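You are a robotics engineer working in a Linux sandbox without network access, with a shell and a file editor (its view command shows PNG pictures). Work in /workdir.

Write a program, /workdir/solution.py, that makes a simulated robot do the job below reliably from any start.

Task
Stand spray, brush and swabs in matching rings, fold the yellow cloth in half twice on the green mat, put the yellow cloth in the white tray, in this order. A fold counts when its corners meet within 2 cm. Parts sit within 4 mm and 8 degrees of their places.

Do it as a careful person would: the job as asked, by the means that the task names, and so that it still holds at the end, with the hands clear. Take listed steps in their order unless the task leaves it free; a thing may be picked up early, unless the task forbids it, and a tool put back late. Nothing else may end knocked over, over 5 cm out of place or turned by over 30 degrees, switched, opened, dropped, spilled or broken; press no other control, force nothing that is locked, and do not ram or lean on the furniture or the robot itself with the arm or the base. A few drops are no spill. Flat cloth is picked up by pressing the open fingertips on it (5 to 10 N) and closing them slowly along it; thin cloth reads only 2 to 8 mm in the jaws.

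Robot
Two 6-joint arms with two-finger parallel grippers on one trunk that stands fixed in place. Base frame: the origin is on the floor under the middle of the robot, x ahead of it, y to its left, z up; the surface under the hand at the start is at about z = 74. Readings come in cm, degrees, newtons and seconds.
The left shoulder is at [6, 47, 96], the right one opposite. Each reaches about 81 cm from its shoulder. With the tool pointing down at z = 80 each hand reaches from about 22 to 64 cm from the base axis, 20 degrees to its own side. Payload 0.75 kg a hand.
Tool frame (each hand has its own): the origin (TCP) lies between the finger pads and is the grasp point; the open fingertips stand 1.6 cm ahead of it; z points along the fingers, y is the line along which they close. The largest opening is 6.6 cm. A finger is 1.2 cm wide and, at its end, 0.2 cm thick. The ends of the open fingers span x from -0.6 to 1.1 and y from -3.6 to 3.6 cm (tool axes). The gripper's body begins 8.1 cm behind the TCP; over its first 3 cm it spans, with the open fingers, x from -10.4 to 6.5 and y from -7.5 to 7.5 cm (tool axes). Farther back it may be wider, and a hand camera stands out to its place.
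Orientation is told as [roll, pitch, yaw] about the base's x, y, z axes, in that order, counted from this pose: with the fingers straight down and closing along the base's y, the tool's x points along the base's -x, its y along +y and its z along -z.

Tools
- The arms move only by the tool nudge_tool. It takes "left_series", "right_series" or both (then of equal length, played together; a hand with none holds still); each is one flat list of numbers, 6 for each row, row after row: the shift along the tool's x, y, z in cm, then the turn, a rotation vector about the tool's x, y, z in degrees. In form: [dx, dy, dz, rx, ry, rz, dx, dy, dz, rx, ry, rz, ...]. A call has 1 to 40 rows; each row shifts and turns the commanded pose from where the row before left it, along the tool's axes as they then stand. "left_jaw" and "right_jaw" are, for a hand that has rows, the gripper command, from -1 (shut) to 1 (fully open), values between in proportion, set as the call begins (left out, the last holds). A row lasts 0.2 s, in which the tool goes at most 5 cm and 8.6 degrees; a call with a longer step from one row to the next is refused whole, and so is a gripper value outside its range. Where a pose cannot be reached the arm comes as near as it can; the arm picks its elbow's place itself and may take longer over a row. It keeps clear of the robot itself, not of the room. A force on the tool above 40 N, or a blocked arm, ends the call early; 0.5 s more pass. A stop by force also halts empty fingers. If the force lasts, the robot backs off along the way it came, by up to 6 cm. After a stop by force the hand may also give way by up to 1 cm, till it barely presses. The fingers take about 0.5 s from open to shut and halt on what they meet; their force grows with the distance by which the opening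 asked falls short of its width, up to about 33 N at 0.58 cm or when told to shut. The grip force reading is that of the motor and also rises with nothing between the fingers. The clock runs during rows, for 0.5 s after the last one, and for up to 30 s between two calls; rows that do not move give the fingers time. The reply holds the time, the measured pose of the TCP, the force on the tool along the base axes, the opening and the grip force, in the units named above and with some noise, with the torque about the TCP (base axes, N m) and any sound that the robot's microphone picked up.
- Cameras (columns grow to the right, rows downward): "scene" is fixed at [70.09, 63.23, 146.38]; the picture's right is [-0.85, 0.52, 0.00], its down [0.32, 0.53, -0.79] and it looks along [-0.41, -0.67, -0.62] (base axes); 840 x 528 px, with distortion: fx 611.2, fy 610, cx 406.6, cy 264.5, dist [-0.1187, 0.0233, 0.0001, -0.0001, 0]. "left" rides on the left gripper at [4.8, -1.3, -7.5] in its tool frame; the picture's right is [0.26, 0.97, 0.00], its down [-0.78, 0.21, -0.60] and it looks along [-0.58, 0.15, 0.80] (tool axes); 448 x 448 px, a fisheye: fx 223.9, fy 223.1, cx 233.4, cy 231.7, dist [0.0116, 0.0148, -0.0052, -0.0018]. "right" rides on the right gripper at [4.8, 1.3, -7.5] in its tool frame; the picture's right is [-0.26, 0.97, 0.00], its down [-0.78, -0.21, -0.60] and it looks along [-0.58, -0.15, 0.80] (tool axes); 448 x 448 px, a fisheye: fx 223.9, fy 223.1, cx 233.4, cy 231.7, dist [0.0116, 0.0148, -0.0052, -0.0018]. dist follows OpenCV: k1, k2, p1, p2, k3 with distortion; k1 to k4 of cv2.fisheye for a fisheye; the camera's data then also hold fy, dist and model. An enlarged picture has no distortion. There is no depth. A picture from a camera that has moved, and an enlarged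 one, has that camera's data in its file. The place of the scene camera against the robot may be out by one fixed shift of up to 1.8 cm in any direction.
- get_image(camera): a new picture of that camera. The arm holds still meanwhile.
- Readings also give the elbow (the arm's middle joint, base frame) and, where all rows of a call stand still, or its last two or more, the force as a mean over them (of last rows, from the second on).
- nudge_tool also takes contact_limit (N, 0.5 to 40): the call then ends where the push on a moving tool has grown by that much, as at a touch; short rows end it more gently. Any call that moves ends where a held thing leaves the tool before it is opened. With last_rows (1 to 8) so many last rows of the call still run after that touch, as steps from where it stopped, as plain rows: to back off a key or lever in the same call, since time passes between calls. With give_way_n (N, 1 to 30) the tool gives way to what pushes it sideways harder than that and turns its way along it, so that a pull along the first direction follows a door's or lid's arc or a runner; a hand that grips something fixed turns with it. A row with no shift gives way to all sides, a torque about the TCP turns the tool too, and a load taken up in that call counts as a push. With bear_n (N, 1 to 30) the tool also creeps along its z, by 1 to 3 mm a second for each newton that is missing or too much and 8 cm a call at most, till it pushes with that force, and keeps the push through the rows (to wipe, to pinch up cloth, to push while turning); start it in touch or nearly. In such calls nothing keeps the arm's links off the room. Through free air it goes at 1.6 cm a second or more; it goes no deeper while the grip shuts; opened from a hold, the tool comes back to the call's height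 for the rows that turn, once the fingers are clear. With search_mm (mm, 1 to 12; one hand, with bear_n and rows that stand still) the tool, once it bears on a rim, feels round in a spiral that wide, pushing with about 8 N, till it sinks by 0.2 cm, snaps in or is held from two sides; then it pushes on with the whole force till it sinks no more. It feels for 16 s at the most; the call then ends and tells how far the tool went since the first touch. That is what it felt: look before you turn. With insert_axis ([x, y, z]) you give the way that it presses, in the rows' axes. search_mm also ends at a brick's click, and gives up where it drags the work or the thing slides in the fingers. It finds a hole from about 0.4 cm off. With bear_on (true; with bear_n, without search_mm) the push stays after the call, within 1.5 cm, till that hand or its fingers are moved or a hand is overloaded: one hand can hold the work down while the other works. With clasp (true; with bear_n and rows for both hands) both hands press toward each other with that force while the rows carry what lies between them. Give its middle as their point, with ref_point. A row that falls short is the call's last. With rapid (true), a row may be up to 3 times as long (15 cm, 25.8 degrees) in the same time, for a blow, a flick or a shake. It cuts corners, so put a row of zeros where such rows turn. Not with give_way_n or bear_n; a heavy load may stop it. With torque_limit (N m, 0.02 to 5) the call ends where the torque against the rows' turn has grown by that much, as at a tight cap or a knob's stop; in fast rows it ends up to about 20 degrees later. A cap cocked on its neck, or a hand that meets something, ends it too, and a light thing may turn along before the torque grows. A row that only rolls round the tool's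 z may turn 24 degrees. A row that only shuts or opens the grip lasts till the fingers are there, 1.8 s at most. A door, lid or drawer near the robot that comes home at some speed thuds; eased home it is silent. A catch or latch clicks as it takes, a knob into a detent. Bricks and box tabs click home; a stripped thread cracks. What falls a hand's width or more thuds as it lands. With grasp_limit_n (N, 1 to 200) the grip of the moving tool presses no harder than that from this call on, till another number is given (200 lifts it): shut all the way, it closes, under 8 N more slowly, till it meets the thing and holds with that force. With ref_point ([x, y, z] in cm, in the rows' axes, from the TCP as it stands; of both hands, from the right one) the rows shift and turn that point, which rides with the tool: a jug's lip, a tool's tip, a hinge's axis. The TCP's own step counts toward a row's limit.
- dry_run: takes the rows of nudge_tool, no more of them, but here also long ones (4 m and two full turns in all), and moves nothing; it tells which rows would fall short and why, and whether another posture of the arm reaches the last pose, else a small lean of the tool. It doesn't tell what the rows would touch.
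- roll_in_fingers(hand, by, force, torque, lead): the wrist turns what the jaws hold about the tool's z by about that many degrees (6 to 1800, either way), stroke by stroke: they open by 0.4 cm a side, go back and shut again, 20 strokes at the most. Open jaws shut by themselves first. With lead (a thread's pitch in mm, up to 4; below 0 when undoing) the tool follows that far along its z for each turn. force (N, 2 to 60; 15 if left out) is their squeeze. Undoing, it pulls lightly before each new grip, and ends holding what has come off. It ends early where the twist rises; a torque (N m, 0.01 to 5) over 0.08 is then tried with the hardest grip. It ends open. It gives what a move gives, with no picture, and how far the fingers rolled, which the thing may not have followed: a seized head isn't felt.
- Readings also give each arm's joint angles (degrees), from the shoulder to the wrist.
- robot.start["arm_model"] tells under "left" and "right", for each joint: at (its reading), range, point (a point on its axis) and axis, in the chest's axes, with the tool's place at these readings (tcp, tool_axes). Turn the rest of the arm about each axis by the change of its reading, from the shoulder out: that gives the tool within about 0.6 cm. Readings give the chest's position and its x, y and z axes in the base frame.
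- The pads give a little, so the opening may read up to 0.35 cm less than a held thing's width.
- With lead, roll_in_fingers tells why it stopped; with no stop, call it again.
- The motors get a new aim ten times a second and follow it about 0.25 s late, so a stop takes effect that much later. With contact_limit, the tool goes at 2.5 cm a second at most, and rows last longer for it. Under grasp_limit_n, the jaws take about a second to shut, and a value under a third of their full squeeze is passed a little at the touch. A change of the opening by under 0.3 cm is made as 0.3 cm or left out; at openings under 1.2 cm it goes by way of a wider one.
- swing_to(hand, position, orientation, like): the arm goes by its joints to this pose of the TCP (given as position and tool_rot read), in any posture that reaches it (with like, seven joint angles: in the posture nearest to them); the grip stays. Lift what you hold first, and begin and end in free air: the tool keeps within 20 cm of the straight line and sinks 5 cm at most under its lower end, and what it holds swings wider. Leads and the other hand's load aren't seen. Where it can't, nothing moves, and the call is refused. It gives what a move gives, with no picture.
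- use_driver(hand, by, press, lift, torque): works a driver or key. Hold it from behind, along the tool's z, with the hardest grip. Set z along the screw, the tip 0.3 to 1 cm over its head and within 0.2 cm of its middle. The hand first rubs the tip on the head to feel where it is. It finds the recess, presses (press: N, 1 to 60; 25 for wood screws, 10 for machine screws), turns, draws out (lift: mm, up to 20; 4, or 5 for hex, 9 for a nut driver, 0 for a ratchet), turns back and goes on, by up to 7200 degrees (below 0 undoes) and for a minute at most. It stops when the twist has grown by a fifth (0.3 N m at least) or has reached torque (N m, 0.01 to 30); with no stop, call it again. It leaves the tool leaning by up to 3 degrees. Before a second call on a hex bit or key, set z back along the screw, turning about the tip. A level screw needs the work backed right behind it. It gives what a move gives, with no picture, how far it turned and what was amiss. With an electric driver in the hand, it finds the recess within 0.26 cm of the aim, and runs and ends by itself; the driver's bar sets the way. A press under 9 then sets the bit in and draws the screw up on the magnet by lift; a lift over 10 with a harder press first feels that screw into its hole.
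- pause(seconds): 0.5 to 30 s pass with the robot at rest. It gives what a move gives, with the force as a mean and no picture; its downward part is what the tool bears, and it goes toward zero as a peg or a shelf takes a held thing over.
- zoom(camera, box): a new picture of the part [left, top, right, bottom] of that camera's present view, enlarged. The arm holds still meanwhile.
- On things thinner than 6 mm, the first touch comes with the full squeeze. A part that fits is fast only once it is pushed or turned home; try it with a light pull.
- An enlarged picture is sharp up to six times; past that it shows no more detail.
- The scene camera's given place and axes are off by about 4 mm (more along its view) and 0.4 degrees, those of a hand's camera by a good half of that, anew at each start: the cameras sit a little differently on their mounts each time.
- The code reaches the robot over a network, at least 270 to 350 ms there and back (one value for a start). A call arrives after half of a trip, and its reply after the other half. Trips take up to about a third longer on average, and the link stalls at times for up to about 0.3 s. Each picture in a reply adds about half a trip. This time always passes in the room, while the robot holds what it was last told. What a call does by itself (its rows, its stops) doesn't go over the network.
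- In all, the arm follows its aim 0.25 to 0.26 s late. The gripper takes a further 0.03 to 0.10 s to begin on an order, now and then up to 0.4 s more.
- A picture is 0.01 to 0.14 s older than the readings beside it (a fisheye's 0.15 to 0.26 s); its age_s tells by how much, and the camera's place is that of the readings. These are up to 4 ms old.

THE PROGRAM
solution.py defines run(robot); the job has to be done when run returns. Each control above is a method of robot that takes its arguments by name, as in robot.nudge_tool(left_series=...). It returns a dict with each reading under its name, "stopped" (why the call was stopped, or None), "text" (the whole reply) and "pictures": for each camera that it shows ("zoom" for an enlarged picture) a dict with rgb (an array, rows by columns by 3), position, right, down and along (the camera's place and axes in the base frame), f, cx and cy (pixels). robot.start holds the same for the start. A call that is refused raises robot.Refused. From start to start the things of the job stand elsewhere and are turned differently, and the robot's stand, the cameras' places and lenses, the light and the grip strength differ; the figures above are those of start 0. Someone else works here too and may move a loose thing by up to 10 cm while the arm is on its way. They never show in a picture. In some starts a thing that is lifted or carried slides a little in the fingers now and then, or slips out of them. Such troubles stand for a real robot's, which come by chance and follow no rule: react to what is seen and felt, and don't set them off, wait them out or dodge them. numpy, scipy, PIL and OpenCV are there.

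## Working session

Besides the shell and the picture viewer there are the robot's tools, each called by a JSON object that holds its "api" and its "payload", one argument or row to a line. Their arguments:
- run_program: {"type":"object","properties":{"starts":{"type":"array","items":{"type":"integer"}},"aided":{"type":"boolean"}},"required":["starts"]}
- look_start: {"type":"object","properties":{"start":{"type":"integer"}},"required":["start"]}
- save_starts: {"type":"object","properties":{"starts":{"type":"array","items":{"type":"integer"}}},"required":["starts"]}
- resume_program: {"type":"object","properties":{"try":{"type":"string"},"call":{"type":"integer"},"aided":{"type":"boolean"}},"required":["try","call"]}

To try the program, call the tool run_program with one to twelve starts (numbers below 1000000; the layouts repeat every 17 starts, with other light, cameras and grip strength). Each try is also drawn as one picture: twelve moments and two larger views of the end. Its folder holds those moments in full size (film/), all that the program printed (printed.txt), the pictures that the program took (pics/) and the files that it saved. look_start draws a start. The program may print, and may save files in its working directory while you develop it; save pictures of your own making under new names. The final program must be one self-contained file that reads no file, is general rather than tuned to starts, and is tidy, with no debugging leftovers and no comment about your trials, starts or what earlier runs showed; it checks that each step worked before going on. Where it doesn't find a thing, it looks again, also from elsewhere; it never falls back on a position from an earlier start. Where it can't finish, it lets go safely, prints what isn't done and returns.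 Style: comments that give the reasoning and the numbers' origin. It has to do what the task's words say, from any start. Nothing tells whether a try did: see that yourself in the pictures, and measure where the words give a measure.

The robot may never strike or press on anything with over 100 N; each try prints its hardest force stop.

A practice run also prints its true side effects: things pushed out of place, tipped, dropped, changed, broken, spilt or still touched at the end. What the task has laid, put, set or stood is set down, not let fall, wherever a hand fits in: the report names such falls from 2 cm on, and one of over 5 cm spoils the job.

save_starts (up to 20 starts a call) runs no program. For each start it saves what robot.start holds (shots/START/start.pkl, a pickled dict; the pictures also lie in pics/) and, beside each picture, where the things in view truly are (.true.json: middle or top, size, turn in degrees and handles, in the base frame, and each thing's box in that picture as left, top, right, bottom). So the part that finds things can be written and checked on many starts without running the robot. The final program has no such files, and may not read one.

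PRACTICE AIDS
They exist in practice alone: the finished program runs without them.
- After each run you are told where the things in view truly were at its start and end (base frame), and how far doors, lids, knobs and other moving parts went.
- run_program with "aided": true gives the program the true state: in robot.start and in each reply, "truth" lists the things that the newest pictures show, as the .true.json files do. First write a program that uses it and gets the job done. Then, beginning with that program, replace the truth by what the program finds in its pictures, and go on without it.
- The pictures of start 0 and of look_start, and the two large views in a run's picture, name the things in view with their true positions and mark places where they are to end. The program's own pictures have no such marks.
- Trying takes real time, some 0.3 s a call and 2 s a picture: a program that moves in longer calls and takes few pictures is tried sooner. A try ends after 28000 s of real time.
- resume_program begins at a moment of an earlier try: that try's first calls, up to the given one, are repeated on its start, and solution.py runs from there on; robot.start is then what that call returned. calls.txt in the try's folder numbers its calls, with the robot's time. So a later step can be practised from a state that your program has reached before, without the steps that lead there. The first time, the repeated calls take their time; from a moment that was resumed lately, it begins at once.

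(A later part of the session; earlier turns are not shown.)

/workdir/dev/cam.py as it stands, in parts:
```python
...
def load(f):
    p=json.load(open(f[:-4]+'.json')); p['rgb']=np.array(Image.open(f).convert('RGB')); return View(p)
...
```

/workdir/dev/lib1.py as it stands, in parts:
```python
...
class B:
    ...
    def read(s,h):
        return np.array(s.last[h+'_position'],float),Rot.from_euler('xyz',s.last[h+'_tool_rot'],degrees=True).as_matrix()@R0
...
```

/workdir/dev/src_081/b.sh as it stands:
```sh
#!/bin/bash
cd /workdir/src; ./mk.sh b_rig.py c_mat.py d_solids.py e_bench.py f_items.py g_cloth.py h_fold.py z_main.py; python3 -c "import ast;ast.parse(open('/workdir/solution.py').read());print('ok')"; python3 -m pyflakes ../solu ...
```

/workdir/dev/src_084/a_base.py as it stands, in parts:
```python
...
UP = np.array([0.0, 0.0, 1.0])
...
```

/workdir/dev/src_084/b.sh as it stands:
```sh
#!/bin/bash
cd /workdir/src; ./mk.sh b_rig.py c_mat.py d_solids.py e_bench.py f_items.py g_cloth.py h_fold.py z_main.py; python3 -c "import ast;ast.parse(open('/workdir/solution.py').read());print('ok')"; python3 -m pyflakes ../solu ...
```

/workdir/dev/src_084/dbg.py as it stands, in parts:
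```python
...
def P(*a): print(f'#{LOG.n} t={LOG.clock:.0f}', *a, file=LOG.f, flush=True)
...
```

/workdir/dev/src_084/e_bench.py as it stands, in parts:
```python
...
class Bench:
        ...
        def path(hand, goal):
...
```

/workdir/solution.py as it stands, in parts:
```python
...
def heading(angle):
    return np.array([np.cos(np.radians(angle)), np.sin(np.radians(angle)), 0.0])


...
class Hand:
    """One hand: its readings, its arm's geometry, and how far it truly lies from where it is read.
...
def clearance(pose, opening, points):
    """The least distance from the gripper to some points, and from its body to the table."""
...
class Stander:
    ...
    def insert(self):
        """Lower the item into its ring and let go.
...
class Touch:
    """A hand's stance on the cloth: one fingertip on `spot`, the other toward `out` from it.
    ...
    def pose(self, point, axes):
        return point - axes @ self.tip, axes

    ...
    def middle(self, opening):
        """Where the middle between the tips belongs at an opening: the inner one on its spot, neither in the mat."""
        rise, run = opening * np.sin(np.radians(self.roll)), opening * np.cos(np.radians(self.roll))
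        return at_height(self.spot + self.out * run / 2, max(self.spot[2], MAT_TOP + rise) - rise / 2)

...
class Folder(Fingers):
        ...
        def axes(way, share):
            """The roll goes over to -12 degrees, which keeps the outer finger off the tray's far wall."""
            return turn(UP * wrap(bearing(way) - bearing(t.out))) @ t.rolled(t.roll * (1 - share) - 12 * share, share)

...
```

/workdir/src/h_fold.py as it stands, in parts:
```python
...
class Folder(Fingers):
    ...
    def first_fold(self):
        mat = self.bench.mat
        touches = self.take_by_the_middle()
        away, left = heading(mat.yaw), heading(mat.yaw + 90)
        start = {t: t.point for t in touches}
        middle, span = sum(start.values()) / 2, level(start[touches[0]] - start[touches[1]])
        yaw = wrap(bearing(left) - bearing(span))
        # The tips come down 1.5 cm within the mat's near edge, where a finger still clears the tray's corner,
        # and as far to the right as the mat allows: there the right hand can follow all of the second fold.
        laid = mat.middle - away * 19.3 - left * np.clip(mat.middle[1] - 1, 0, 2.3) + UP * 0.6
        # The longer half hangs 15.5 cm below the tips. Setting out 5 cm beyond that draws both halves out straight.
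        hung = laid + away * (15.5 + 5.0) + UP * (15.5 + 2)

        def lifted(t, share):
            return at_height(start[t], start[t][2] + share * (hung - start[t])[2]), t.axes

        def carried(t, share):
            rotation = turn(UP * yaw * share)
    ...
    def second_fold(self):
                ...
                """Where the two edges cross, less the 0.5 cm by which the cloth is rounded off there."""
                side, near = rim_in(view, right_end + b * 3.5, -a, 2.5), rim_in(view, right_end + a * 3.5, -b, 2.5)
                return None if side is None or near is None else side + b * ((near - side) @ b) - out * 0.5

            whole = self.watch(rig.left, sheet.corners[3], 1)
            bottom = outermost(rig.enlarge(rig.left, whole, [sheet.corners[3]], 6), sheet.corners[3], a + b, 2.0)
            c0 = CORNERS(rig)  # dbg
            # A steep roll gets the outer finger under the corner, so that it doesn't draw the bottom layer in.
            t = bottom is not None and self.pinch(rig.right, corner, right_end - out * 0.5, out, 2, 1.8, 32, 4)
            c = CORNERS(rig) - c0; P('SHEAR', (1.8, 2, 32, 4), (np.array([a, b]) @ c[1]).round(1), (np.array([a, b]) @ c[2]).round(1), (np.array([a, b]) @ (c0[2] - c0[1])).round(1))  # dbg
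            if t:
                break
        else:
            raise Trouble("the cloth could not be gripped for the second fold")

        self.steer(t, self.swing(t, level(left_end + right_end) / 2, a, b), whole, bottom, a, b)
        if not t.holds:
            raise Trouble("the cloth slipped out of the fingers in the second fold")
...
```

```bash
cd /workdir; for s in 100105 100124 100130 100136; do echo $s; grep -E " tray [0-9]|tray moved" runs/085_start$s/out.txt | cut -c1-140; done; ls runs/085_start100124/pics | head -5; grep -E "touch|LAID|PINCHED|stroke|SEE" runs/085_start100124/out.txt | cut -c1-100
```

```text
100105
#8 t=10 tray 5 [ 51.84 -25.47] 0.9 0.83 hand 0.09 [-0.8  0.1] ([41.8, -25.0, 75.7], 0)
#115 t=196 tray 1 [ 52.17 -25.39] -0.4 0.83 hand 0.08 [-0.4  0. ] ([42.1, -24.9, 75.7], 0)
#135 t=240 well [0.03 0.  ] top 76.5 tray moved [0.03 0.22]
100124
#8 t=9 tray 1 [ 52.26 -25.17] 0.8 0.85 hand 0.0 [-0.2  0. ] ([41.8, -25.0, 75.7], 0)
#116 t=200 tray 1 [ 52.93 -25.44] -1.1 0.85 hand 0.08 [-0.4 -0.1] ([42.4, -24.8, 75.7], 0)
#136 t=242 well [-0.14  0.2 ] top 76.4 tray moved [-0.44  0.25]
100130
#8 t=10 tray 1 [ 51.75 -25.48] -0.4 0.82 hand -0.01 [-0.3  0.1] ([41.8, -25.0, 75.7], 0)
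#138 t=227 tray 1 [ 51.87 -25.42] -0.9 0.81 hand 0.05 [-0.1 -0. ] ([42.0, -24.9, 75.7], 0)
#158 t=270 well [ 0.43 -0.08] top 76.9 tray moved [0.23 0.16]
100136
#8 t=8 tray 1 [ 52.17 -25.23] 0.3 0.82 hand -0.19 [-0.1 -0. ] ([41.8, -25.0, 75.7], 0)
#125 t=202 tray 1 [ 52.28 -25.23] -0.1 0.82 hand -0.18 [-0.   0.1] ([41.9, -25.0, 75.7], 0)
#145 t=245 well [-0.78  0.21] top 77.0 tray moved [-0.28  0.01]
000_left.json
000_left.png
000_right.json
000_right.png
000_scene.json
#12 t=13 SEE 1 [33.43 33.  ] [44.71  7.29] 7.4
#17 t=27   touch left 0 [-0.11  0.09 -0.21] [-7.8, 4.2, 10.7]
#17 t=27   touch right 0 [ 0.28  0.02 -0.12] [-10.4, -9.6, 9.8]
#23 t=52 LAID [0.22, 0.73]
#32 t=70 SEE 2 [17.83 33.59] [35.76  5.74] 0.4
#40 t=78   stroke left 0 0 8.7
#40 t=78   stroke right 0 0 8.7
#45 t=90   touch left 0 [ 0.07  0.13 -0.37] [-1.2, 1.0, 9.8]
#45 t=90   touch right 0 [ 0.29 -0.04 -0.14] [-3.9, -4.9, 7.3]
#52 t=99 SEE 2 [16.65 33.01] [36.61  5.84] 1.9
#68 t=123   touch right -24 [-0.11  0.13  0.1 ] [-3.8, -3.3, 8.0]
#74 t=131 PINCHED -24 0.2 d 1.8
#96 t=167   stroke left 0 0 9.1
#100 t=178   touch left 0 [ 0.02  0.01 -0.57] [-0.7, 0.3, 11.6]
#112 t=192 SEE 4 [17.  16.2] [36.91 14.99] 0.0
#120 t=211   touch right 0 [0.37 0.22 0.37] [-5.1, -5.9, 6.5]
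#127 t=220 PINCHED 0 0.37 d 1.5
```

```bash
cd /workdir; python3 - <<'E'
import glob,cv2,numpy as np,json,sys,os
for s in ('100124','100105','100130'):
    fs=sorted(glob.glob(f'runs/085_start{s}/pics/*_scene.png'))
    j=json.load(open(fs[0][:-4]+'.json'))
    eye=np.array(j['position']);A=np.array([j['right'],j['down'],j['along']])
    def pr(p):
        l=A@(np.array(p)-eye); x=l[:2]/l[2]; r2=x@x; k=j['dist']; x=x*(1+k[0]*r2+k[1]*r2*r2); return x*j['f']+[j['cx'],j['cy']]
    u=pr([52,-33,76]).astype(int)
    ref=None; out=[]
    for f in fs:
        im=cv2.imread(f,0).astype(np.float32)
        if im.shape!=(528,840): continue
        c=im[u[1]-12:u[1]+12,u[0]-12:u[0]+12]
        if ref is None: ref=c
        out.append((os.path.basename(f)[:3], round(float(np.abs(c-ref).mean()),1)))
    print(s,out)
E
grep -n "" runs/085_start100124/calls.txt | sed -n '10,80p' | cut -c1-60 | grep -E "scene"
```

```text
100124 [('000', 0.0), ('001', 1.4), ('005', 4.4), ('008', 5.1), ('012', 4.6), ('040', 5.2), ('044', 5.1), ('048', 6.9), ('063', 5.4), ('067', 5.4), ('071', 6.9), ('075', 6.8), ('088', 19.1), ('093', 18.8), ('096', 18.7), ('099', 19.0), ('112', 18.2), ('126', 18.4), ('130', 18.8), ('134', 18.1), ('147', 18.7), ('156', 18.5), ('159', 18.0), ('163', 25.0)]
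100105 [('000', 0.0), ('001', 2.0), ('006', 2.5), ('009', 7.8), ('014', 2.5), ('041', 2.1), ('045', 2.1), ('049', 3.6), ('064', 2.0), ('068', 2.1), ('072', 3.9), ('076', 4.0), ('089', 14.3), ('094', 14.1), ('097', 14.6), ('100', 14.3), ('113', 14.1), ('125', 14.2), ('129', 14.4), ('133', 15.1), ('146', 14.5), ('155', 14.4), ('158', 14.3), ('162', 14.2)]
100130 [('000', 0.0), ('001', 0.7), ('006', 1.6), ('009', 9.8), ('013', 1.6), ('041', 1.1), ('045', 0.9), ('049', 3.7), ('064', 1.1), ('068', 1.1), ('072', 3.8), ('087', 1.1), ('091', 1.0), ('095', 3.7), ('099', 3.9), ('112', 8.5), ('117', 8.6), ('120', 8.5), ('123', 8.7), ('135', 9.6), ('148', 9.6), ('152', 8.6), ('156', 13.5), ('169', 8.7), ('178', 11.2), ('181', 10.4), ('185', 10.6)]
```

```bash
cd /workdir; sed -n 1,140p src/d_solids.py; grep -n "def clearance" -A22 src/*.py | cut -c1-170
```

```text
# ---------------------------------------------------------------- round things and their rings

class Item:
    """A round thing that goes into the ring of its colour. All sizes are measured on the things."""

    def __init__(self, name, colour, radius, body, crown, height, grip, slot, telltale):
        self.name, self.colour = name, colour
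        self.radius, self.body = radius, body       # the coloured cylinder
        self.crown, self.height = crown, height     # radius and top of the cap, bristles or swab heads
        self.grip = grip                            # where the fingers take it, from its foot
        self.slot = slot                            # its ring's place, left of the middle ring
        self.telltale = telltale                    # colour and height of a part that shows well over the ring
        self.bore, self.rim = radius + 0.075, radius + 0.405

    def outline(self, foot, axis, eye):
        """The edges of the coloured cylinder: (colour, points, outward normals)."""
        edge = limb(foot, axis, self.radius, eye)
        bevel = 0.15
        foot_seen = (eye - foot) @ axis < 0
        span = (edge, 360 - edge) if foot_seen else (-edge, edge)
        points, normals = arc(foot + axis * bevel, axis, self.radius - bevel, eye, *span, 18)
        return [(self.colour, *flanks(foot, axis, self.radius, 0.3, self.body - 0.3, eye, 16)),
                (self.colour, points + bevel * normals, normals)]

    def outline_over_ring(self, foot, eye):
        return [(self.colour, *flanks(foot, UP, self.radius, RING_HEIGHT + 0.6, self.body - 0.2, eye, 12))]

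    def ring_outline(self, foot, eye, filled=False):
        """The ring against the tray, and its lit top face against its shaded walls."""
        edge, top = limb(foot, UP, self.rim, eye), foot + UP * RING_HEIGHT
        near = [(self.colour, *flanks(foot, UP, self.rim, 0.3, RING_HEIGHT - 0.3, eye, 7)),
                (self.colour, *arc(foot, UP, self.rim, eye, -edge, edge, 16)),
                ("white", *arc(top, UP, self.rim, eye, -edge, edge, 16))]
        if filled:
            return near + self.outline_over_ring(foot, eye)
        bore, outward = arc(top, UP, self.bore, eye, 0, 350, 36)
        return near + [(self.colour, *arc(top, UP, self.rim, eye, edge, 360 - edge, 16)), ("white", bore, -outward)]

    def surface(self, foot, axis):
        return np.r_[tube(foot, axis, self.radius, 0, self.body), tube(foot, axis, self.crown, self.body, self.height)]


# The grip leaves the fingertips over the ring when the thing is home, and lies over its centre of mass.
ITEMS = (Item("spray", "blue", 1.6, 7.8, 1.0, 11.2, 6.0, 6.6, ("blue", 8.0)),
         Item("brush", "red", 1.1, 5.3, 0.95, 8.5, 4.9, 0.0, ("black", 7.7)),
         Item("swabs", "black", 1.4, 6.7, 1.25, 8.0, 5.2, -6.2, ("black", 5.8)))
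RING_HEIGHT = 3.0
TRAY_FLOOR, TRAY_RIM = TABLE + 0.4, TABLE + 2.4
TRAY_SIZE, WALL, WELL_SIZE = np.array([25.9, 20.6]), 0.33, 19.9
# From the tray's middle, along it and to its left: the middle ring, and the middle of the well for the cloth.
RING_FROM_MIDDLE, WELL_FROM_MIDDLE = np.array([10.1, -0.2, 0]), np.array([-2.7, 0, 0])


def limb(foot, axis, radius, eye):
    """The angle, from the side that faces the eye, at which a cylinder turns out of sight."""
    return np.degrees(np.arccos(min(radius / length(np.cross(eye - foot, axis)), 0.99)))


def spokes(axis, first, angles):
    angles = np.radians(angles)[:, None]
    return np.cos(angles) * first + np.sin(angles) * np.cross(axis, first)


def arc(middle, axis, radius, eye, start, end, count):
    """Points of a circle, with the outward normals of the planes in which the eye sees it there."""
    radial = spokes(axis, across(axis, eye - middle), np.linspace(start, end, count))
    points = middle + radius * radial
    normals = unit(np.cross(np.cross(axis, radial), points - eye))
    return points, normals * np.sign((normals * radial).sum(1))[:, None]


def flanks(foot, axis, radius, low, high, eye, count):
    edge = limb(foot, axis, radius, eye)
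    normals = np.repeat(spokes(axis, across(axis, eye - foot), [-edge, edge]), count, 0)
    return foot + radius * normals + np.tile(np.linspace(low, high, count), 2)[:, None] * axis, normals


def tube(foot, axis, radius, low, high):
    radial = spokes(axis, across(axis, np.array([0.48, 0.6, 0.64])), np.arange(0, 360, 30))
    levels = np.linspace(low, high, int((high - low) / 0.7) + 2)
    return (foot + radius * radial + levels[:, None, None] * axis).reshape(-1, 3)


# Weights on red, green and blue that make the step from a grey ground to each colour about 1, once it is
# divided by the brightness. "white" is for a lit face beside a shaded one.
TINTS = {"blue": np.array([-3.0, 0, 3.0]), "red": np.array([2.2, -2.2, 0]), "black": -np.ones(3), "white": np.ones(3)}


def brightness(colours):
    return colours.sum(-1) + 40   # the 40 keeps the grain of dark pixels down


def tint(colours, colour):
    return -np.log(brightness(colours)) if colour == "black" else colours @ TINTS[colour] / brightness(colours)


def contrast(views, outline):
    """How well an outline that may be 3 mm off parts its colour from the ground: 0 to about 1."""
    total, count = 0.0, 10.0   # an outline that is hardly seen gets no high mark
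    for view in views:
        for colour, points, normals in outline(view.eye):
            if colour != "white":
                inside, outside = view.colours(points - 0.35 * normals), view.colours(points + 0.35 * normals)
                step = tint(inside, colour) - tint(outside, colour)
                seen = view.shows(points + 0.35 * normals)
                total += np.clip(step / 0.5, -0.5, 1)[seen].sum()
                count += seen.sum()
    return total / count


def coloured(views, colour, points):
    """Which points show a colour in some view."""
    found = np.zeros(points.shape[:-1], bool)
    for view in views:
        colours = view.colours(points)
        if colour == "black":   # no hue to go by: it is what is much darker than most of the picture
            match = brightness(colours) < 0.58 * np.median(brightness(view.smooth[view.blocked == 0]))
        else:
            match = tint(colours, colour) > 0.5
        found |= match & view.shows(points)
    return found


def table_grid(middle, half, step):
    steps = np.arange(-half, half + 1e-6, step)
    return at_height(middle, TABLE) + np.stack(np.meshgrid(steps, steps, [0.0]), -1).reshape(-1, 3)


def nearest_edges(view, colour, points, normals, reach):
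    """How far along its normal each point's edge lies, whether there is one, and the picture's grain in cm."""
    pixel = length(points - view.eye).mean() / view.f[0]
    half, span = max(1.2 * pixel, reach / 8), max(reach, 2.5 * pixel)
    offsets = np.linspace(-span, span, 25)
    inside, outside = (view.colours(points[:, None] + (offsets + side * half)[:, None] * normals[:, None])
                       for side in (-1, 1))
    # From afar only a step toward the right colour counts. Close by, any sharp step does: gloss washes
    # the colour out at a cylinder's sides, and a thing in its ring has the same colour on both.
    steps = (inside - outside) @ TINTS[colour] if reach > 0.2 else 2.5 * length(inside - outside)
    steps /= brightness(inside.mean(1))[:, None]
    peak = np.argmax(steps * (1 - 0.35 * (offsets / span) ** 2), 1)
src/d_solids.py:320:def clearance(pose, opening, points):
src/d_solids.py-321-    """The least distance from the gripper to some points, and from its body to the table."""
src/d_solids.py-322-    local = (points - pose[0]) @ pose[1]
src/d_solids.py-323-    x, y, z = np.abs(local[:, 0]), np.abs(local[:, 1]) - opening / 2, local[:, 2]
src/d_solids.py-324-    # The wedge of finger_corners, and the bulge on its back near the root.
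src/d_solids.py-325-    half_width, thickness = np.interp(z, [-3.5, TIP], [2.7, 0.6]), np.interp(z, [-5, -3.5, TIP], [4.0, 2.7, 0.3])
src/d_solids.py-326-    beyond = np.c_[x - half_width, np.maximum(-y, y - thickness), np.maximum(z - TIP, -8.1 - z)]
src/d_solids.py-327-    boxes = np.maximum(GRIPPER_BOXES[:, :1] - local, local - GRIPPER_BOXES[:, 1:])
src/d_solids.py-328-    outside = np.concatenate([beyond[None], boxes])
src/d_solids.py-329-    lowest = pose[0][2] + (GRIPPER_BOXES * pose[1][2]).min(1).sum(1).min()
src/d_solids.py-330-    return min((length(np.maximum(outside, 0)) + np.minimum(outside.max(-1), 0)).min(), lowest - TABLE)
src/d_solids.py-331-
src/d_solids.py-332-
src/d_solids.py-333-def backed(pose, distance):
src/d_solids.py-334-    return pose[0] - distance * pose[1][:, 2], pose[1]
src/d_solids.py-335-
src/d_solids.py-336-
src/d_solids.py-337-def raised(pose, height):
src/d_solids.py-338-    return pose[0] + UP * height, pose[1]
src/d_solids.py-339-
src/d_solids.py-340-
```

```bash
cd /workdir; cat > dev/t_traytouch.py <<'E'
import sys,glob,pickle,re,numpy as np,os
sys.path.insert(0,'/workdir')
import importlib.util
spec=importlib.util.spec_from_file_location('S','/workdir/solution.py'); S=importlib.util.module_from_spec(spec); spec.loader.exec_module(S)
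for d in sorted(glob.glob(f'runs/{sys.argv[1]}_*')):
    L=pickle.load(open(d+'/log.pkl','rb')); T=open(d+'/out.txt').read()
    n=int(re.search(r'#(\d+) t=\d+ PINCHED',T)[1])
    tr=re.findall(r' tray \d .*\(\[(\S+), (\S+), ',T); m=np.array([float(x) for x in tr[0]]); m2=np.array([float(x) for x in tr[-1]])
    off=[p for p in L['pics'] if p['cam']=='right' and p['n']<n][-1]['off']
    # rim points near the near-left corner
    c=m+[-12.95,10.3]
    pts=np.array([[c[0]+i,c[1],z] for i in np.arange(0,10,.3) for z in (75.5,76.4)]+[[c[0],c[1]-i,z] for i in np.arange(0,10,.3) for z in (75.5,76.4)])
    out=[]
    for k in L['calls']:
        if n-8<=k['n']<=n:
            p,R=k['right']['read']; pose=(p+off[0],off[1]@R)
            out.append(round(S.clearance(pose,k['right']['gap'],pts),1))
    k=[k for k in L['calls'] if k['n']==n-6][0]; p,R=k['right']['read']; pose=(p+off[0],off[1]@R)
    print(d[5:], (m2-m).round(1), out, 'tip-corner', (pose[0]+pose[1][:,2]*1.6)[:2].round(1)-c, 'z axis',pose[1][:,2].round(2))
E
python3 dev/t_traytouch.py 085;  python3 dev/t_traytouch.py 084
```

```text
085_start100105 [0.3 0.1] [np.float64(-0.3), np.float64(-0.4), np.float64(-0.4), np.float64(-0.4), np.float64(-0.2), np.float64(0.1), np.float64(0.1), np.float64(1.2)] tip-corner [0.55 5.9 ] z axis [ 0.05  0.65 -0.76]
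085_start100112 [0. 0.] [np.float64(0.1), np.float64(0.1), np.float64(-0.0), np.float64(-0.3), np.float64(-0.2), np.float64(0.2), np.float64(0.2), np.float64(1.6)] tip-corner [0.25 5.6 ] z axis [ 0.09  0.63 -0.77]
085_start100124 [0.6 0.2] [np.float64(-0.6), np.float64(-0.6), np.float64(-0.6), np.float64(-0.4), np.float64(-0.2), np.float64(0.0), np.float64(0.0), np.float64(1.5)] tip-corner [0.55 5.4 ] z axis [ 0.03  0.64 -0.77]
085_start100128 [0. 0.] [np.float64(1.4), np.float64(1.4), np.float64(1.3), np.float64(1.0), np.float64(0.9), np.float64(0.7), np.float64(0.7), np.float64(1.3)] tip-corner [-0.75  8.1 ] z axis [ 0.02  0.67 -0.75]
085_start100129 [0. 0.] [np.float64(0.4), np.float64(0.3), np.float64(0.3), np.float64(0.1), np.float64(-0.1), np.float64(0.4), np.float64(0.4), np.float64(1.6)] tip-corner [0.15 6.4 ] z axis [ 0.09  0.65 -0.76]
085_start100130 [0.2 0.1] [np.float64(-0.3), np.float64(-0.4), np.float64(-0.6), np.float64(-0.4), np.float64(-0.4), np.float64(-0.1), np.float64(-0.0), np.float64(0.9)] tip-corner [0.45 5.4 ] z axis [ 0.05  0.63 -0.78]
085_start100131 [0. 0.] [np.float64(-0.1), np.float64(-0.2), np.float64(-0.4), np.float64(-0.4), np.float64(-0.2), np.float64(0.1), np.float64(0.1), np.float64(0.9)] tip-corner [0.25 5.8 ] z axis [ 0.06  0.62 -0.78]
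085_start100132 [0. 0.] [np.float64(1.0), np.float64(1.0), np.float64(0.8), np.float64(0.8), np.float64(0.8), np.float64(1.3), np.float64(1.3), np.float64(1.9)] tip-corner [0.25 8.5 ] z axis [ 0.06  0.63 -0.78]
085_start100133 [0. 0.] [np.float64(-0.1), np.float64(-0.1), np.float64(-0.4), np.float64(-0.5), np.float64(-0.3), np.float64(0.0), np.float64(0.0), np.float64(0.8)] tip-corner [0.35 5.6 ] z axis [ 0.07  0.64 -0.77]
085_start100134 [0. 0.] [np.float64(0.8), np.float64(0.7), np.float64(0.6), np.float64(0.5), np.float64(0.4), np.float64(0.4), np.float64(0.4), np.float64(2.4)] tip-corner [-0.75  6.6 ] z axis [ 0.02  0.67 -0.74]
085_start100135 [0. 0.] [np.float64(0.6), np.float64(0.6), np.float64(0.5), np.float64(0.3), np.float64(0.4), np.float64(0.8), np.float64(0.8), np.float64(1.4)] tip-corner [0.45 8.4 ] z axis [ 0.04  0.65 -0.76]
085_start100136 [0.1 0. ] [np.float64(-0.3), np.float64(-0.4), np.float64(-0.5), np.float64(-0.4), np.float64(-0.4), np.float64(0.1), np.float64(0.1), np.float64(1.1)] tip-corner [0.35 5.7 ] z axis [ 0.03  0.63 -0.77]
084_start100105 [0. 0.] [np.float64(1.3), np.float64(1.3), np.float64(1.2), np.float64(1.3), np.float64(1.2), np.float64(0.8), np.float64(0.8), np.float64(1.2)] tip-corner [-2.05  6.5 ] z axis [-0.01  0.71 -0.7 ]
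084_start100109 [0. 0.] [np.float64(0.4), np.float64(0.4), np.float64(0.2), np.float64(-0.1), np.float64(-0.2), np.float64(0.1), np.float64(0.1), np.float64(1.3)] tip-corner [-0.25  6.  ] z axis [ 0.06  0.64 -0.76]
084_start100111 [0. 0.] [np.float64(1.3), np.float64(1.2), np.float64(1.1), np.float64(1.0), np.float64(0.9), np.float64(1.4), np.float64(1.4), np.float64(2.5)] tip-corner [-0.25  8.4 ] z axis [ 0.05  0.64 -0.77]
084_start100112 [0. 0.] [np.float64(0.7), np.float64(0.7), np.float64(0.6), np.float64(0.2), np.float64(-0.1), np.float64(0.3), np.float64(0.3), np.float64(1.7)] tip-corner [-0.35  5.8 ] z axis [ 0.09  0.63 -0.77]
084_start100119 [0. 0.] [np.float64(0.3), np.float64(0.2), np.float64(-0.1), np.float64(-0.3), np.float64(-0.4), np.float64(0.0), np.float64(0.0), np.float64(0.9)] tip-corner [-0.15  5.6 ] z axis [ 0.05  0.63 -0.77]
084_start100120 [0. 0.] [np.float64(-0.2), np.float64(-0.3), np.float64(-0.4), np.float64(-0.5), np.float64(-0.4), np.float64(0.0), np.float64(0.0), np.float64(0.9)] tip-corner [0.25 5.8 ] z axis [ 0.05  0.63 -0.77]
084_start100121 [0. 0.] [np.float64(0.1), np.float64(0.1), np.float64(-0.0), np.float64(-0.3), np.float64(-0.2), np.float64(0.2), np.float64(0.2), np.float64(1.6)] tip-corner [0.25 5.7 ] z axis [ 0.08  0.64 -0.77]
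084_start100122 [0.3 0.1] [np.float64(-0.2), np.float64(-0.3), np.float64(-0.5), np.float64(-0.6), np.float64(-0.5), np.float64(-0.2), np.float64(-0.1), np.float64(0.8)] tip-corner [0.15 5.5 ] z axis [ 0.04  0.64 -0.77]
084_start100123 [0. 0.] [np.float64(0.0), np.float64(-0.0), np.float64(-0.2), np.float64(-0.2), np.float64(-0.1), np.float64(0.3), np.float64(0.3), np.float64(1.6)] tip-corner [0.45 5.4 ] z axis [ 0.08  0.62 -0.78]
084_start100124 [0. 0.] [np.float64(-0.3), np.float64(-0.3), np.float64(-0.3), np.float64(-0.3), np.float64(-0.1), np.float64(0.4), np.float64(0.4), np.float64(1.5)] tip-corner [1.85 5.7 ] z axis [ 0.09  0.59 -0.8 ]
084_start100126 [0. 0.] [np.float64(0.1), np.float64(0.1), np.float64(-0.0), np.float64(-0.4), np.float64(-0.2), np.float64(0.3), np.float64(0.3), np.float64(1.6)] tip-corner [-0.05  6.1 ] z axis [ 0.04  0.63 -0.77]
084_start100127 [0. 0.] [np.float64(-0.4), np.float64(-0.4), np.float64(-0.6), np.float64(-0.5), np.float64(-0.4), np.float64(0.0), np.float64(0.0), np.float64(1.0)] tip-corner [0.45 5.7 ] z axis [ 0.06  0.64 -0.77]
```

```bash
cd /workdir; python3 - <<'E'
import glob,re,collections,numpy as np
D=collections.defaultdict(list)
for f in glob.glob('runs/0[6-8]*/out.txt'):
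    for l in open(f):
        m=re.search(r'SHEAR (\([^)]*\)) \[([^\]]*)\] \[([^\]]*)\]',l)
        if m: D[m[1]].append([float(x) for x in (m[2]+' '+m[3]).split()])
for k,v in sorted(D.items()):
    v=np.array(v); print(k,len(v),v.mean(0).round(2),np.abs(v).max(0))
E
cat > dev/t_roll.py <<'E'
import sys,glob,pickle,re,numpy as np,os
import importlib.util
spec=importlib.util.spec_from_file_location('S','/workdir/solution.py'); S=importlib.util.module_from_spec(spec); spec.loader.exec_module(S)
st=pickle.load(open(sorted(glob.glob('shots/*/start.pkl'))[0],'rb'))
h=S.Hand('right',st)
c=np.array([41.8,-25])+[-12.95,10.3]
pts=np.array([[c[0]+i,c[1],z] for i in np.arange(0,10,.3) for z in (75.5,76.4)]+[[c[0],c[1]-i,z] for i in np.arange(0,10,.3) for z in (75.5,76.4)])
for oa in (225,215,205):
  out=S.heading(oa)
  rim=np.array([29.15,-9.3,74.52])
  for roll in (32,30,28,26,24,20):
    for l0 in (0,40):
        t=S.Touch(h,rim-out*1.8,out,0,4,roll,lean=l0)
        op=3/np.cos(np.radians(roll))
        print(oa,roll,t.lean,t.feasible,t.axes[:,2].round(2),[round(float(S.clearance(t.pose(t.middle(o),t.axes),o,pts)),1) for o in (op,1.5)],end=' | ')
    print()
E
python3 dev/t_roll.py
```

```text
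(1.8, 2, 32, 4) 101 [-0.01 -0.15 -0.05 -0.03] [0.1 0.4 0.3 0.3]
(1.8, 2, 35, 4) 25 [-0.01 -0.05 -0.02  0.01] [0.2 0.6 0.2 0.5]
(2.9, 2, 30, 5) 3 [ 0.    0.    0.   -0.03] [0.  0.  0.  0.1]
225 32 -24 True [ 0.05  0.63 -0.77] [0.1, -0.3] | 225 32 -24 True [ 0.05  0.63 -0.77] [0.1, -0.3] | 
225 30 -22 True [ 0.06  0.59 -0.8 ] [0.3, -0.1] | 225 30 -22 True [ 0.06  0.59 -0.8 ] [0.3, -0.1] | 
225 28 -22 True [ 0.04  0.57 -0.82] [0.3, 0.1] | 225 28 -22 True [ 0.04  0.57 -0.82] [0.3, 0.1] | 
225 26 -22 True [ 0.02  0.55 -0.83] [0.4, 0.2] | 225 26 -22 True [ 0.02  0.55 -0.83] [0.4, 0.2] | 
225 24 10 True [ 0.41  0.16 -0.9 ] [1.9, 2.2] | 225 24 24 True [ 0.55 -0.02 -0.83] [2.9, 3.4] | 
225 20 6 True [ 0.31  0.17 -0.93] [1.9, 2.3] | 225 20 40 True [ 0.64 -0.27 -0.72] [2.1, 1.8] | 
215 32 -36 True [ 0.01  0.73 -0.69] [-0.4, -1.0] | 215 32 -36 True [ 0.01  0.73 -0.69] [-0.4, -1.0] | 
215 30 -32 True [ 0.04  0.68 -0.73] [0.1, -0.5] | 215 30 -32 True [ 0.04  0.68 -0.73] [0.1, -0.5] | 
215 28 -28 True [ 0.07  0.62 -0.78] [0.5, -0.1] | 215 28 -28 True [ 0.07  0.62 -0.78] [0.5, -0.1] | 
215 26 -28 True [ 0.05  0.61 -0.79] [0.5, -0.1] | 215 26 -28 True [ 0.05  0.61 -0.79] [0.5, -0.1] | 
215 24 6 True [ 0.39  0.15 -0.91] [2.6, 2.5] | 215 24 10 True [ 0.43  0.09 -0.9 ] [2.6, 2.6] | 
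215 20 2 True [ 0.3   0.17 -0.94] [2.5, 2.5] | 215 20 40 True [ 0.58 -0.38 -0.72] [2.1, 1.8] | 
205 32 0 False [ 0.48  0.22 -0.85] [3.1, 2.7] | 205 32 40 False [ 0.64 -0.41 -0.65] [1.7, 1.2] | 
205 30 0 False [ 0.45  0.21 -0.87] [3.1, 2.8] | 205 30 40 False [ 0.62 -0.42 -0.66] [1.8, 1.3] | 
205 28 0 False [ 0.43  0.2  -0.88] [3.1, 2.8] | 205 28 40 False [ 0.6  -0.43 -0.68] [1.8, 1.4] | 
205 26 0 False [ 0.4   0.19 -0.9 ] [3.1, 2.8] | 205 26 40 False [ 0.58 -0.44 -0.69] [1.9, 1.5] | 
205 24 -32 True [ 0.09  0.63 -0.77] [0.8, 0.2] | 205 24 -32 True [ 0.09  0.63 -0.77] [0.8, 0.2] | 
205 20 0 True [ 0.31  0.14 -0.94] [3.1, 2.9] | 205 20 40 True [ 0.51 -0.47 -0.72] [2.1, 1.8] | 
```

```bash
cd /workdir/src; python3 - <<'E'
import sys; sys.path.insert(0,'../dev'); from ed import sub
sub('h_fold.py','''        # The tips come down 1.5 cm within the mat's near edge, where a finger still clears the tray's corner,
        # and as far to the right as the mat allows: there the right hand can follow all of the second fold.
        laid = mat.middle - away * 19.3 - left * np.clip(mat.middle[1] - 1, 0, 2.3) + UP * 0.6''','''        # The tips come down 1.5 cm within the mat's near edge, and as far to the right as lets a leaning finger
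        # clear the tray's corner: there the right hand can follow all of the second fold.
        laid = mat.middle - away * 19.3 - left * np.clip(mat.middle[1] - 1, 0, 1.9) + UP * 0.6''')
sub('h_fold.py','out, 2, 1.8, 32, 4)\n','out, 2, 1.8, 30, 4)\n')
sub('h_fold.py',"P('SHEAR', (1.8, 2, 32, 4)","P('SHEAR', (1.8, 2, 30, 4)")
E
./b.sh; cat f_items.py
```

```text
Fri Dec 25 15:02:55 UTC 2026
ok
python3.13: No module named pyflakes
# ---------------------------------------------------------------- standing an item in its ring

PAD = np.array([0.0, 0.0, 0.6])   # the middle of the pads' flat ends, in the tool frame
CAMERA = np.array([4.8, 1.3, -7.5])   # the right hand's, in the tool frame
SQUEEZE = 25                      # newtons: firm, and under the full 33 that could dent a thin tube


class Slipped(Trouble):
    """The item has left the fingers."""


class Stander:
    """Takes one item with the right hand and stands it in its ring."""

    def __init__(self, bench, item):
        self.bench, self.rig, self.hand, self.item = bench, bench.rig, bench.right, item
        self.held = None     # foot and axis in the tool frame
        self.origin = None   # where its foot stood
        self.tried = []      # the yaws of earlier grips

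    def run(self):
        for _ in range(9):
            try:
                if not self.find():
                    break
                fallen = self.bench.places[self.item][1][2] < 0.9
                if not self.pick(fallen):
                    continue
                if fallen:
                    self.set_up()
                elif self.insert() and self.is_home():
                    break
                self.put_back()
            except Slipped:
                P('SLIPPED')  # dbg
                self.withdraw(2 * self.item.radius + 1.4)
        else:
            raise Trouble(f"the {self.item.name} could not be stood in the ring")
        self.bench.places.pop(self.item, None)
        self.bench.filled.append(self.item)

    def find(self):
        """Look for the item, standing or fallen. Returns False if it turns out to stand in its ring."""
        bench = self.bench
        for count, views in enumerate(bench.overviews()):
            if bench.see_tray(views):
                bench.see_items(views)
                # Seen end on, a fallen item can pass for a standing one; so after a failed try both are looked for.
                if self.tried or self.item not in bench.places:
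                    bench.see_fallen(views[0], self.item)
                if self.item in bench.places:
                    return True
                if count % 2 and self.is_home(0.7):   # lying right behind its ring, it reaches 0.6
                    return False
        raise Trouble(f"the {self.item.name} or the tray was not found")

    def grip_pose(self, foot, axis, axes):
        """A lying item is taken a little over its axis, or the lower fingertip would meet the table."""
        return foot + axis * self.item.grip + UP * (0.3 + abs(axes[2, 1])) * (1 - axis[2]) - axes @ PAD, axes

    def obstacles(self):
        return np.r_[self.bench.obstacles(self.item), self.bench.tray.walls()[1]]

    def grips(self, foot, axis, fallen):
        """The ways to grip the item: (liking, yaw, axes).

        The tool leans 25 degrees or more against the item, in the plane of its pads: that gives reach, keeps the
        pads along the item, lifts the housing over its top and shows its foot to the camera. A fallen item is
        taken from its top's side as far as the table allows, since the hand must lean as much to stand it up.
        """
        if fallen:
            for roll, lean, flip in product((0, 10, -10, 20, -20, 30, -30), range(45, 140, 5), (0, 180)):
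                axes = turn_between(UP, axis) @ tool_axes(bearing(axis) + roll, lean) @ turn(UP * flip)
                yield -0.02 * abs(roll) - 0.03 * lean, roll + flip, axes
        else:
            radial = bearing(foot - self.hand.shoulder)
            for aside, lean in product(range(-70, 71, 7), range(25, 55, 3)):
                yield -0.004 * abs(aside) - 0.015 * lean, radial + aside, tool_axes(radial + aside, lean)

    def plan_grip(self, foot, axis, fallen):
        """The axes and opening that leave most room round the item, and a free view of it."""
        hand, others = self.hand, self.obstacles()
        best, near = (-np.inf,), cKDTree(others)
        for liking, yaw, axes in self.grips(foot, axis, fallen):
            pose = self.grip_pose(foot, axis, axes)
            if not (hand.reaches(pose) and hand.reaches(raised(pose, 3 if fallen else 8))):
                continue
            sight = near.query(np.linspace(pose[0] + axes @ CAMERA, foot, 20))[0].min()
            liking += 0.4 * min(sight, 1.5) - 0.5 * sum(abs(yaw - earlier) < 15 for earlier in self.tried)
            for play in (1.1, 0.8, 0.5):
                opening = 2 * (self.item.radius + play)
                room = min(clearance(p, opening, others) for p in (pose, backed(pose, 2), backed(pose, 5)))
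                mark = liking + min(room, 1.2) + 3 * min(room - 0.7, 0) + 0.6 * play   # the hand is 0.5 cm unsure
                if mark > best[0] and room > -0.3:
                    best = mark, yaw, axes, opening
                    P_ = np.round([room, yaw, np.degrees(np.arccos(-axes[:, 2] @ axis)), play, sight], 1)  # dbg
        if len(best) == 1:
            raise Trouble(f"the {self.item.name} is out of reach")
        P('plan', self.item.name, P_)  # dbg
        self.tried.append(best[1])
        return best[2:]

    def pick(self, fallen):
        """Close in on the item with a fresh look before each step, since it may have been moved."""
        hand, rig, item = self.hand, self.rig, self.item
        foot, axis = self.bench.places[item]
        axes, opening = self.plan_grip(foot, axis, fallen)
        self.bench.travel({hand: backed(self.grip_pose(foot, axis, axes), 9)}, jaws={hand: opening})
        for back, reach in ((3.0, 1.2), (0.0, 0.6), (0.0, 0.6)):
            view = rig.look(hand)
            for solid in self.bench.solids(item):
                if not fallen and length((solid.mean(0) - view.eye)[:2]) < length((foot - view.eye)[:2]):
                    view.block(solid, margin=0.02 * view.f[0])   # it stands in front
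            foot, seen, fit = fit_item([view], item, foot, axis, (0.8, 0.8, 0.4), 3 if fallen else 0.5, reach)
            P('see', item.name, foot + seen * item.height / 2 * fallen, seen if fallen else '', round(fit, 2), TRUE(NAMES[item.name]))  # dbg
            if fallen: LOG.keep('pick', view)  # dbg
            if fit < GOOD_FIT:
                return self.withdraw(opening)
            if fallen:
                foot, seen = self.bench.grounded(view, item, foot, seen)
                axis, axes = seen, turn_between(axis, seen) @ axes
            pose = backed(self.grip_pose(foot, axis, axes), back)
            if length(pose[0] - hand.pose[0]) > 1:
                rig.move({hand: [pose]}, step=1.5, hold=1)
            elif length(pose[0] - hand.pose[0]) > 0.4:
                # A short step gets lost in the joints' friction; coming down anew lands within 1 mm.
                rig.move({hand: [backed(pose, 2), pose]}, step=1.0, hold=1)
        self.held, self.origin = self.in_hand(foot, axis), foot
        rig.stay([hand], 4, jaws={hand: 0}, grasp_limit_n=SQUEEZE)
        SHOW('gripped', hand)  # dbg
        # The pads give, so the opening reads up to 0.35 cm under the item's width.
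        return -0.5 < hand.opening - 2 * item.radius < 0.3 or self.withdraw(opening)

    def move(self, poses, step, **options):
        """Lead the hand that holds the item, and feel whether it still does."""
        if self.rig.move({self.hand: poses}, step=step, hold=1, **options):
            self.rig.stay([self.hand], 4)   # the fingers take a moment to shut on what is left
        if not self.holding():
            raise Slipped(f"the {self.item.name} slipped out of the fingers")
        if self.hand.opening < 2 * self.item.radius - 0.7 and self.leeway() > 2.5:
            # It has slid down till the fingers caught its narrow top, about 1 cm from the end.
            self.held = self.held[0] - self.held[1] * (self.leeway() - 1), self.held[1]
            P('SLID TO CAP')  # dbg

    def holding(self):
        """Also if it has slid down to its narrow top."""
        return self.held is not None and self.hand.opening > 1.0

    def withdraw(self, opening):
        """Open and back out along the fingers, the way they came. Returns False, for a step that failed."""
        self.rig.stay([self.hand], 4, jaws={self.hand: opening})
        pose, self.held = self.hand.pose, None
        self.rig.move({self.hand: [raised(backed(pose, 2), 1), raised(backed(pose, 8), 2)]}, step=1.2)
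        return False

    def in_hand(self, foot, axis):
        point, axes = self.hand.pose
        return (foot - point) @ axes, axis @ axes

    def in_world(self, pose=None):
        point, axes = pose or self.hand.pose
        return point + axes @ self.held[0], axes @ self.held[1]

    def leeway(self):
        """How far the held item could slide down before its top leaves the pads."""
        return self.item.height - (PAD - self.held[0]) @ self.held[1]

    def see_held(self):
        """Measure how the item sits in the fingers now; it may have slid or turned. Tells whether that worked."""
        def best_fit(view, foot, axis, moves, reach):
            """It can only slide along itself and turn in the plane of the pads; the camera may sit 0.6 cm aside.

            Gloss and a label can feign a lean of some degrees, so a turn must fit clearly better to count.
            """
            fits, closing = [], hand.pose[1][:, 1]
            for turned, slid, aside in moves:
                leant = turn(closing * (turned or 0)) @ axis
                guess = foot + axis * item.grip - leant * (item.grip + slid) + closing * aside
                *place, fit = fit_item([view], item, guess, leant, [0.4] * 3, 0.3 if turned is None else 5, reach)
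                fits.append((fit - 0.15 * (turned is not None), place))
                if fits[-1][0] > 0.8:
                    break
            P('  fits', np.round([f[0] for f in fits[:6]], 2), len(fits))  # dbg
            return max(fits, key=lambda marked: marked[0])

        hand, item, view = self.hand, self.item, self.rig.look(self.hand)
        fit, (foot, axis) = best_fit(view, *self.in_world(), product([None], [0], (0, 0.4, -0.4)), 0.8)
        if fit < 0.8:
            # Its ring has its colour, and can hide its foot or pass for it. From higher up the two show apart.
            self.move([raised(hand.pose, max(TABLE + 12 - self.in_world()[0][2], 0))], 2.0)
            view = self.rig.look(hand)
            view.block(tube(self.bench.tray.ring(item), UP, item.rim + 0.4, 0, RING_HEIGHT))
            slides = 0, 1, -1, *np.arange(2, self.leeway() + 1)
            moves = product((None, 0, -10, 10, -20, 20), slides, (0.3, -0.3))
            fit, (foot, axis) = best_fit(view, *self.in_world(), moves, 0.8)
            P('RAISED')  # dbg
        close = self.rig.enlarge(hand, view, [foot, foot + axis * item.grip], item.radius + 0.4)
        fit, (foot, axis) = best_fit(close, foot, axis, product((None, 0), [0], [0]), 0.4)
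        new = self.in_hand(foot, axis); P('held', item.name, round(fit, 2), 'change', new[0] - self.held[0], np.degrees(new[1] - self.held[1]), TRUE(NAMES[item.name]))  # dbg
        if fit > GOOD_FIT:
            self.held = self.in_hand(foot, axis)
        return fit > GOOD_FIT

    def upright_pose(self, foot, yaw):
        """The pose, at about that yaw, in which the held item stands upright with its foot at a place."""
        axes = tool_axes(yaw, np.degrees(np.arctan2(-self.held[1][0], -self.held[1][2])))
        axes = turn_between(axes @ self.held[1], UP) @ axes
        return foot - axes @ self.held[0], axes

    def plan_release(self, foot):
        """The yaw that leaves most room to stand the held item at a place, open the fingers and leave."""
        hand, item = self.hand, self.item
        others, radial = self.bench.obstacles(item), bearing(foot - hand.shoulder)
        others = others[length((others - foot)[:, :2]) > item.rim + 0.1]

        LOG.room = {}  # dbg
        def mark(yaw):
            pose = self.upright_pose(foot, yaw)
            if not (hand.reaches(pose) and hand.reaches(raised(pose, 9))):
                return -np.inf
            room = min(clearance(p, 2 * item.radius + 1.4, others) for p in (pose, raised(pose, 3), backed(pose, 3)))
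            LOG.room[round(yaw)] = round(room, 1)  # dbg
            return min(room, 2.5) - 0.01 * abs(yaw - radial)

        return max(radial + np.arange(-70, 71, 5), key=mark)

    def carry(self, place):
        """Bring the item over a place, round the other things rather than over them."""
        hand, item = self.hand, self.item
        self.yaw, others = self.plan_release(place), self.bench.obstacles(item)
        aside, now = unit(np.cross(UP, place - hand.pose[0])), self.in_world()[0][2] - TABLE

        def way(height, detour):
            """Far from the shoulder the arm may not lift it higher than 7 cm; then it climbs on the way."""
            start = raised(hand.pose, height - now)
            start = start if hand.reaches(start) else raised(hand.pose, 7 - now)
            end = self.upright_pose(at_height(place, TABLE + height), self.yaw)
            return [(point + aside * detour * np.sin(np.pi * share), axes)
                    for share in np.linspace(0, 1, 13) for point, axes in [blend(start, end, share)]]

        def free_ways():
            # It may slide down in the fingers as far as its top, and should knock nothing over even then.
            for slide in (self.leeway(), 1.5, 0):
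                near = cKDTree(np.concatenate([others + UP * slid for slid in np.linspace(0, slide, 4)]))
                for height, detour in product(np.arange(7, 18, 1.5), (0, 3, -3, 6, -6, 9, -9)):
                    poses = way(height, detour)
                    if all(near.query(item.surface(*self.in_world(pose)))[0].min() > 1.2
                           and clearance(pose, hand.opening, others) > 1.2 and hand.reaches(pose) for pose in poses[1:]):
                        P('carry', slide, height, detour, round(self.yaw), 'room', LOG.room.get(round(self.yaw)))  # dbg
                        yield poses

        self.move(next(free_ways(), None) or way(13, 0), 1.8)

    def set_down(self, height):
        """Feel the last of the way down, at 0.3 cm a row, and let go."""
        self.rig.stay([self.hand], int(height / 0.3) + 5, bear_n=3, insert_axis=(-UP @ self.hand.pose[1]).tolist())
        self.rig.ease([self.hand])
        self.withdraw(2 * self.item.radius + 1.4)

    def put_back(self):
        """Stand the item where it was taken from, if it is still in the fingers."""
        if self.holding():
            P('PUT BACK')  # dbg
            self.carry(self.origin)
            height = 1.5 if self.see_held() else 1.5 + self.leeway()   # it may sit lower than is known
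            self.lower(self.origin, [height], 0.8)
            self.set_down(height)

    def set_up(self):
        """Stand an item that was gripped lying in the tray's well, where the hand has room to lean.

        If the grip is too steep for that, it is laid there crosswise, which lets the hand take it better.
        """
        hand, tray, others = self.hand, self.bench.tray, self.obstacles()

        def room(pose):
            reached = hand.reaches(pose) and hand.reaches(raised(pose, 8))
            return clearance(pose, hand.opening + 1.4, others) if reached else -np.inf

        def lying(yaw):
            axis = self.in_world()[1]
            axes = turn(UP * (yaw - bearing(axis))) @ turn_between(axis, level(axis)) @ hand.pose[1]
            return tray.well + UP * self.item.radius - heading(yaw) * self.item.height / 2 - axes @ self.held[0], axes

        pose = max((self.upright_pose(tray.well, tray.yaw + aside) for aside in range(-130, 131, 10)), key=room)
        P('SET UP', round(room(pose), 1), round(bearing(pose[1][:, 1]) - 90), round(np.degrees(np.arccos(-pose[1][2, 2]))))  # dbg
        if room(pose) < 0.8:
            pose = max((lying(tray.yaw + aside) for aside in (90, 70, 110, -90)), key=lambda pose: min(room(pose), 1))
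        self.move([raised(hand.pose, 3), hand.within_reach(raised(hand.pose, 8)), hand.within_reach(raised(hand.pose, 16))], 1.5)
        self.bench.travel({hand: hand.within_reach(raised(pose, 14))}, step=2.0)
        self.move([raised(pose, 8), raised(pose, 1.5)], 1.0)
        SHOW('  over well', hand); SHOWMISS({hand: raised(pose, 1.5)})  # dbg
        self.set_down(1.5)

    def see_ring(self):
        """The foot of the held item's ring, or None. The whole tray places it within 1 mm, a close look finer."""
        def unblocked(view):
            view.block(self.item.surface(*self.in_world()), margin=0.01 * view.f[0])
            return view

        views = [unblocked(self.rig.look(self.hand))]
        if not self.bench.see_tray(views):
            return None
        ring = self.bench.tray.ring(self.item)
        close = self.rig.enlarge(self.hand, views[0], [ring, ring + UP * RING_HEIGHT], self.item.rim + 0.6)
        x, fit = fit_edges([unblocked(close)], lambda x, view: self.item.ring_outline(ring + x, view.eye),
                           (0.15, 0.15, 0.05), 0.3)
        P('  ring', ring, x, round(fit, 2))  # dbg
        return ring + x if fit > GOOD_FIT else ring

    def lower(self, foot, heights, step, **options):
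        """Take the upright item's foot through some heights over a place; returns how far it stays above."""
        self.move([self.upright_pose(foot + UP * height, self.yaw) for height in heights], step, **options)
        return self.in_world()[0][2] - foot[2] - heights[-1]

    def insert(self):
        """Lower the item into its ring and let go.

        The ring leaves 0.75 mm of play, and the bevel of the item's foot finds it from 2 mm off. The hand's
        camera sees both, so its own error drops out. A foot that lands on the rim stays behind its aim; it
        is lifted, measured again and tried beside.
        """
        bench, item = self.bench, self.item
        self.carry(bench.tray.ring(item))
        for offset in [np.zeros(3)] * 2 + [heading(angle) * 0.17 for angle in (0, 180, 90, 270, 45, 225)]:
            if not (self.see_held() or self.see_held()):
                return False
            ring = self.see_ring()
            if ring is None:
                # The tray has been moved: look from higher up, and go there.
                self.lower(self.in_world()[0], [TABLE + 13.5 - self.in_world()[0][2]], 1.8)
                if bench.see_tray([self.rig.look(self.hand), self.rig.look()]):
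                    self.carry(bench.tray.ring(item))
                continue
            self.lower(ring + offset, [max(self.in_world()[0][2] - ring[2], RING_HEIGHT + 2), RING_HEIGHT + 1.2], 0.8)
            ring = self.see_ring()
            if ring is None:
                continue
            behind = self.lower(ring + offset, [RING_HEIGHT + 0.7, RING_HEIGHT - 0.7], 0.25, pressing=True)
            P('ENTER', item.name, offset[:2], self.in_world()[0] - ring, LOG.calls[-1]['right']['F'])  # dbg
            if behind < 0.45 and self.lower(ring, [1.2], 0.4, pressing=True) < 0.6:
                # If it sits high in the fingers, these stop over the rim and it slides down the last millimetres.
                tips = self.hand.pose[0] + finger_corners(self.hand.opening, 1) @ self.hand.pose[1].T
                lowest = max(RING_HEIGHT + 0.15 + self.in_world()[0][2] - tips[:, 2].min(), -0.2)
                behind = self.lower(ring, [lowest], 0.4, pressing=True)
                P('HOME', self.in_world()[0] - ring, LOG.calls[-1]['right']['F'])  # dbg
                if behind + lowest < 1.2:
                    self.rig.ease([self.hand])
                    self.withdraw(2 * item.radius + 1.4)
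                    return True
            self.lower(ring, [RING_HEIGHT + 2.4], 0.6)
        return False

    def shows_over_ring(self, aside):
        """How well the item shows over its ring from one side, 0 to 1. From 30 degrees above, the ring can't pass for it."""
        bench, hand, item = self.bench, self.hand, self.item
        ring, (colour, height) = bench.tray.ring(item), item.telltale
        yaw = bearing(ring - hand.shoulder) + aside
        bench.travel({hand: (at_height(ring, TABLE + 12) - heading(yaw) * 14, tool_axes(yaw, 20))},
                     jaws={hand: FULL_OPENING})
        views = [bench.locate(hand)]
        bench.see_tray(views)
        # Its colour must fill its width and end there, give or take 1 cm for what is left of the hand's error.
        sides = np.arange(-4, 4, 0.1)
        line = bench.tray.ring(item) - heading(yaw) * item.radius + np.outer(sides, heading(yaw + 90))
        shares = coloured(views, colour, line[:, None] + np.outer([height - 0.5, height, height + 0.5], UP)).mean(1)
        mark = max(shares[off < -0.3].mean() - shares[(off > 0.3) & (off < 1.2)].mean()
                   for off in (np.abs(sides - middle) - item.radius for middle in np.arange(-1, 1.1, 0.2)))
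        P('RESULT', self.item.name, round(mark, 2), TRUE(NAMES[self.item.name]), TRUE('white tray')); LOG.keep('home', views[0], line=line, item=item.name, thing=LOG.truth.get(NAMES[item.name]))  # dbg
        return mark

    def is_home(self, least=0.35):
        """Something behind the ring can feign or blur the item from one side, so two looks of three must agree."""
        first, second = self.shows_over_ring(0) > least, self.shows_over_ring(-25) > least
        return first if first == second else self.shows_over_ring(20) > least
```

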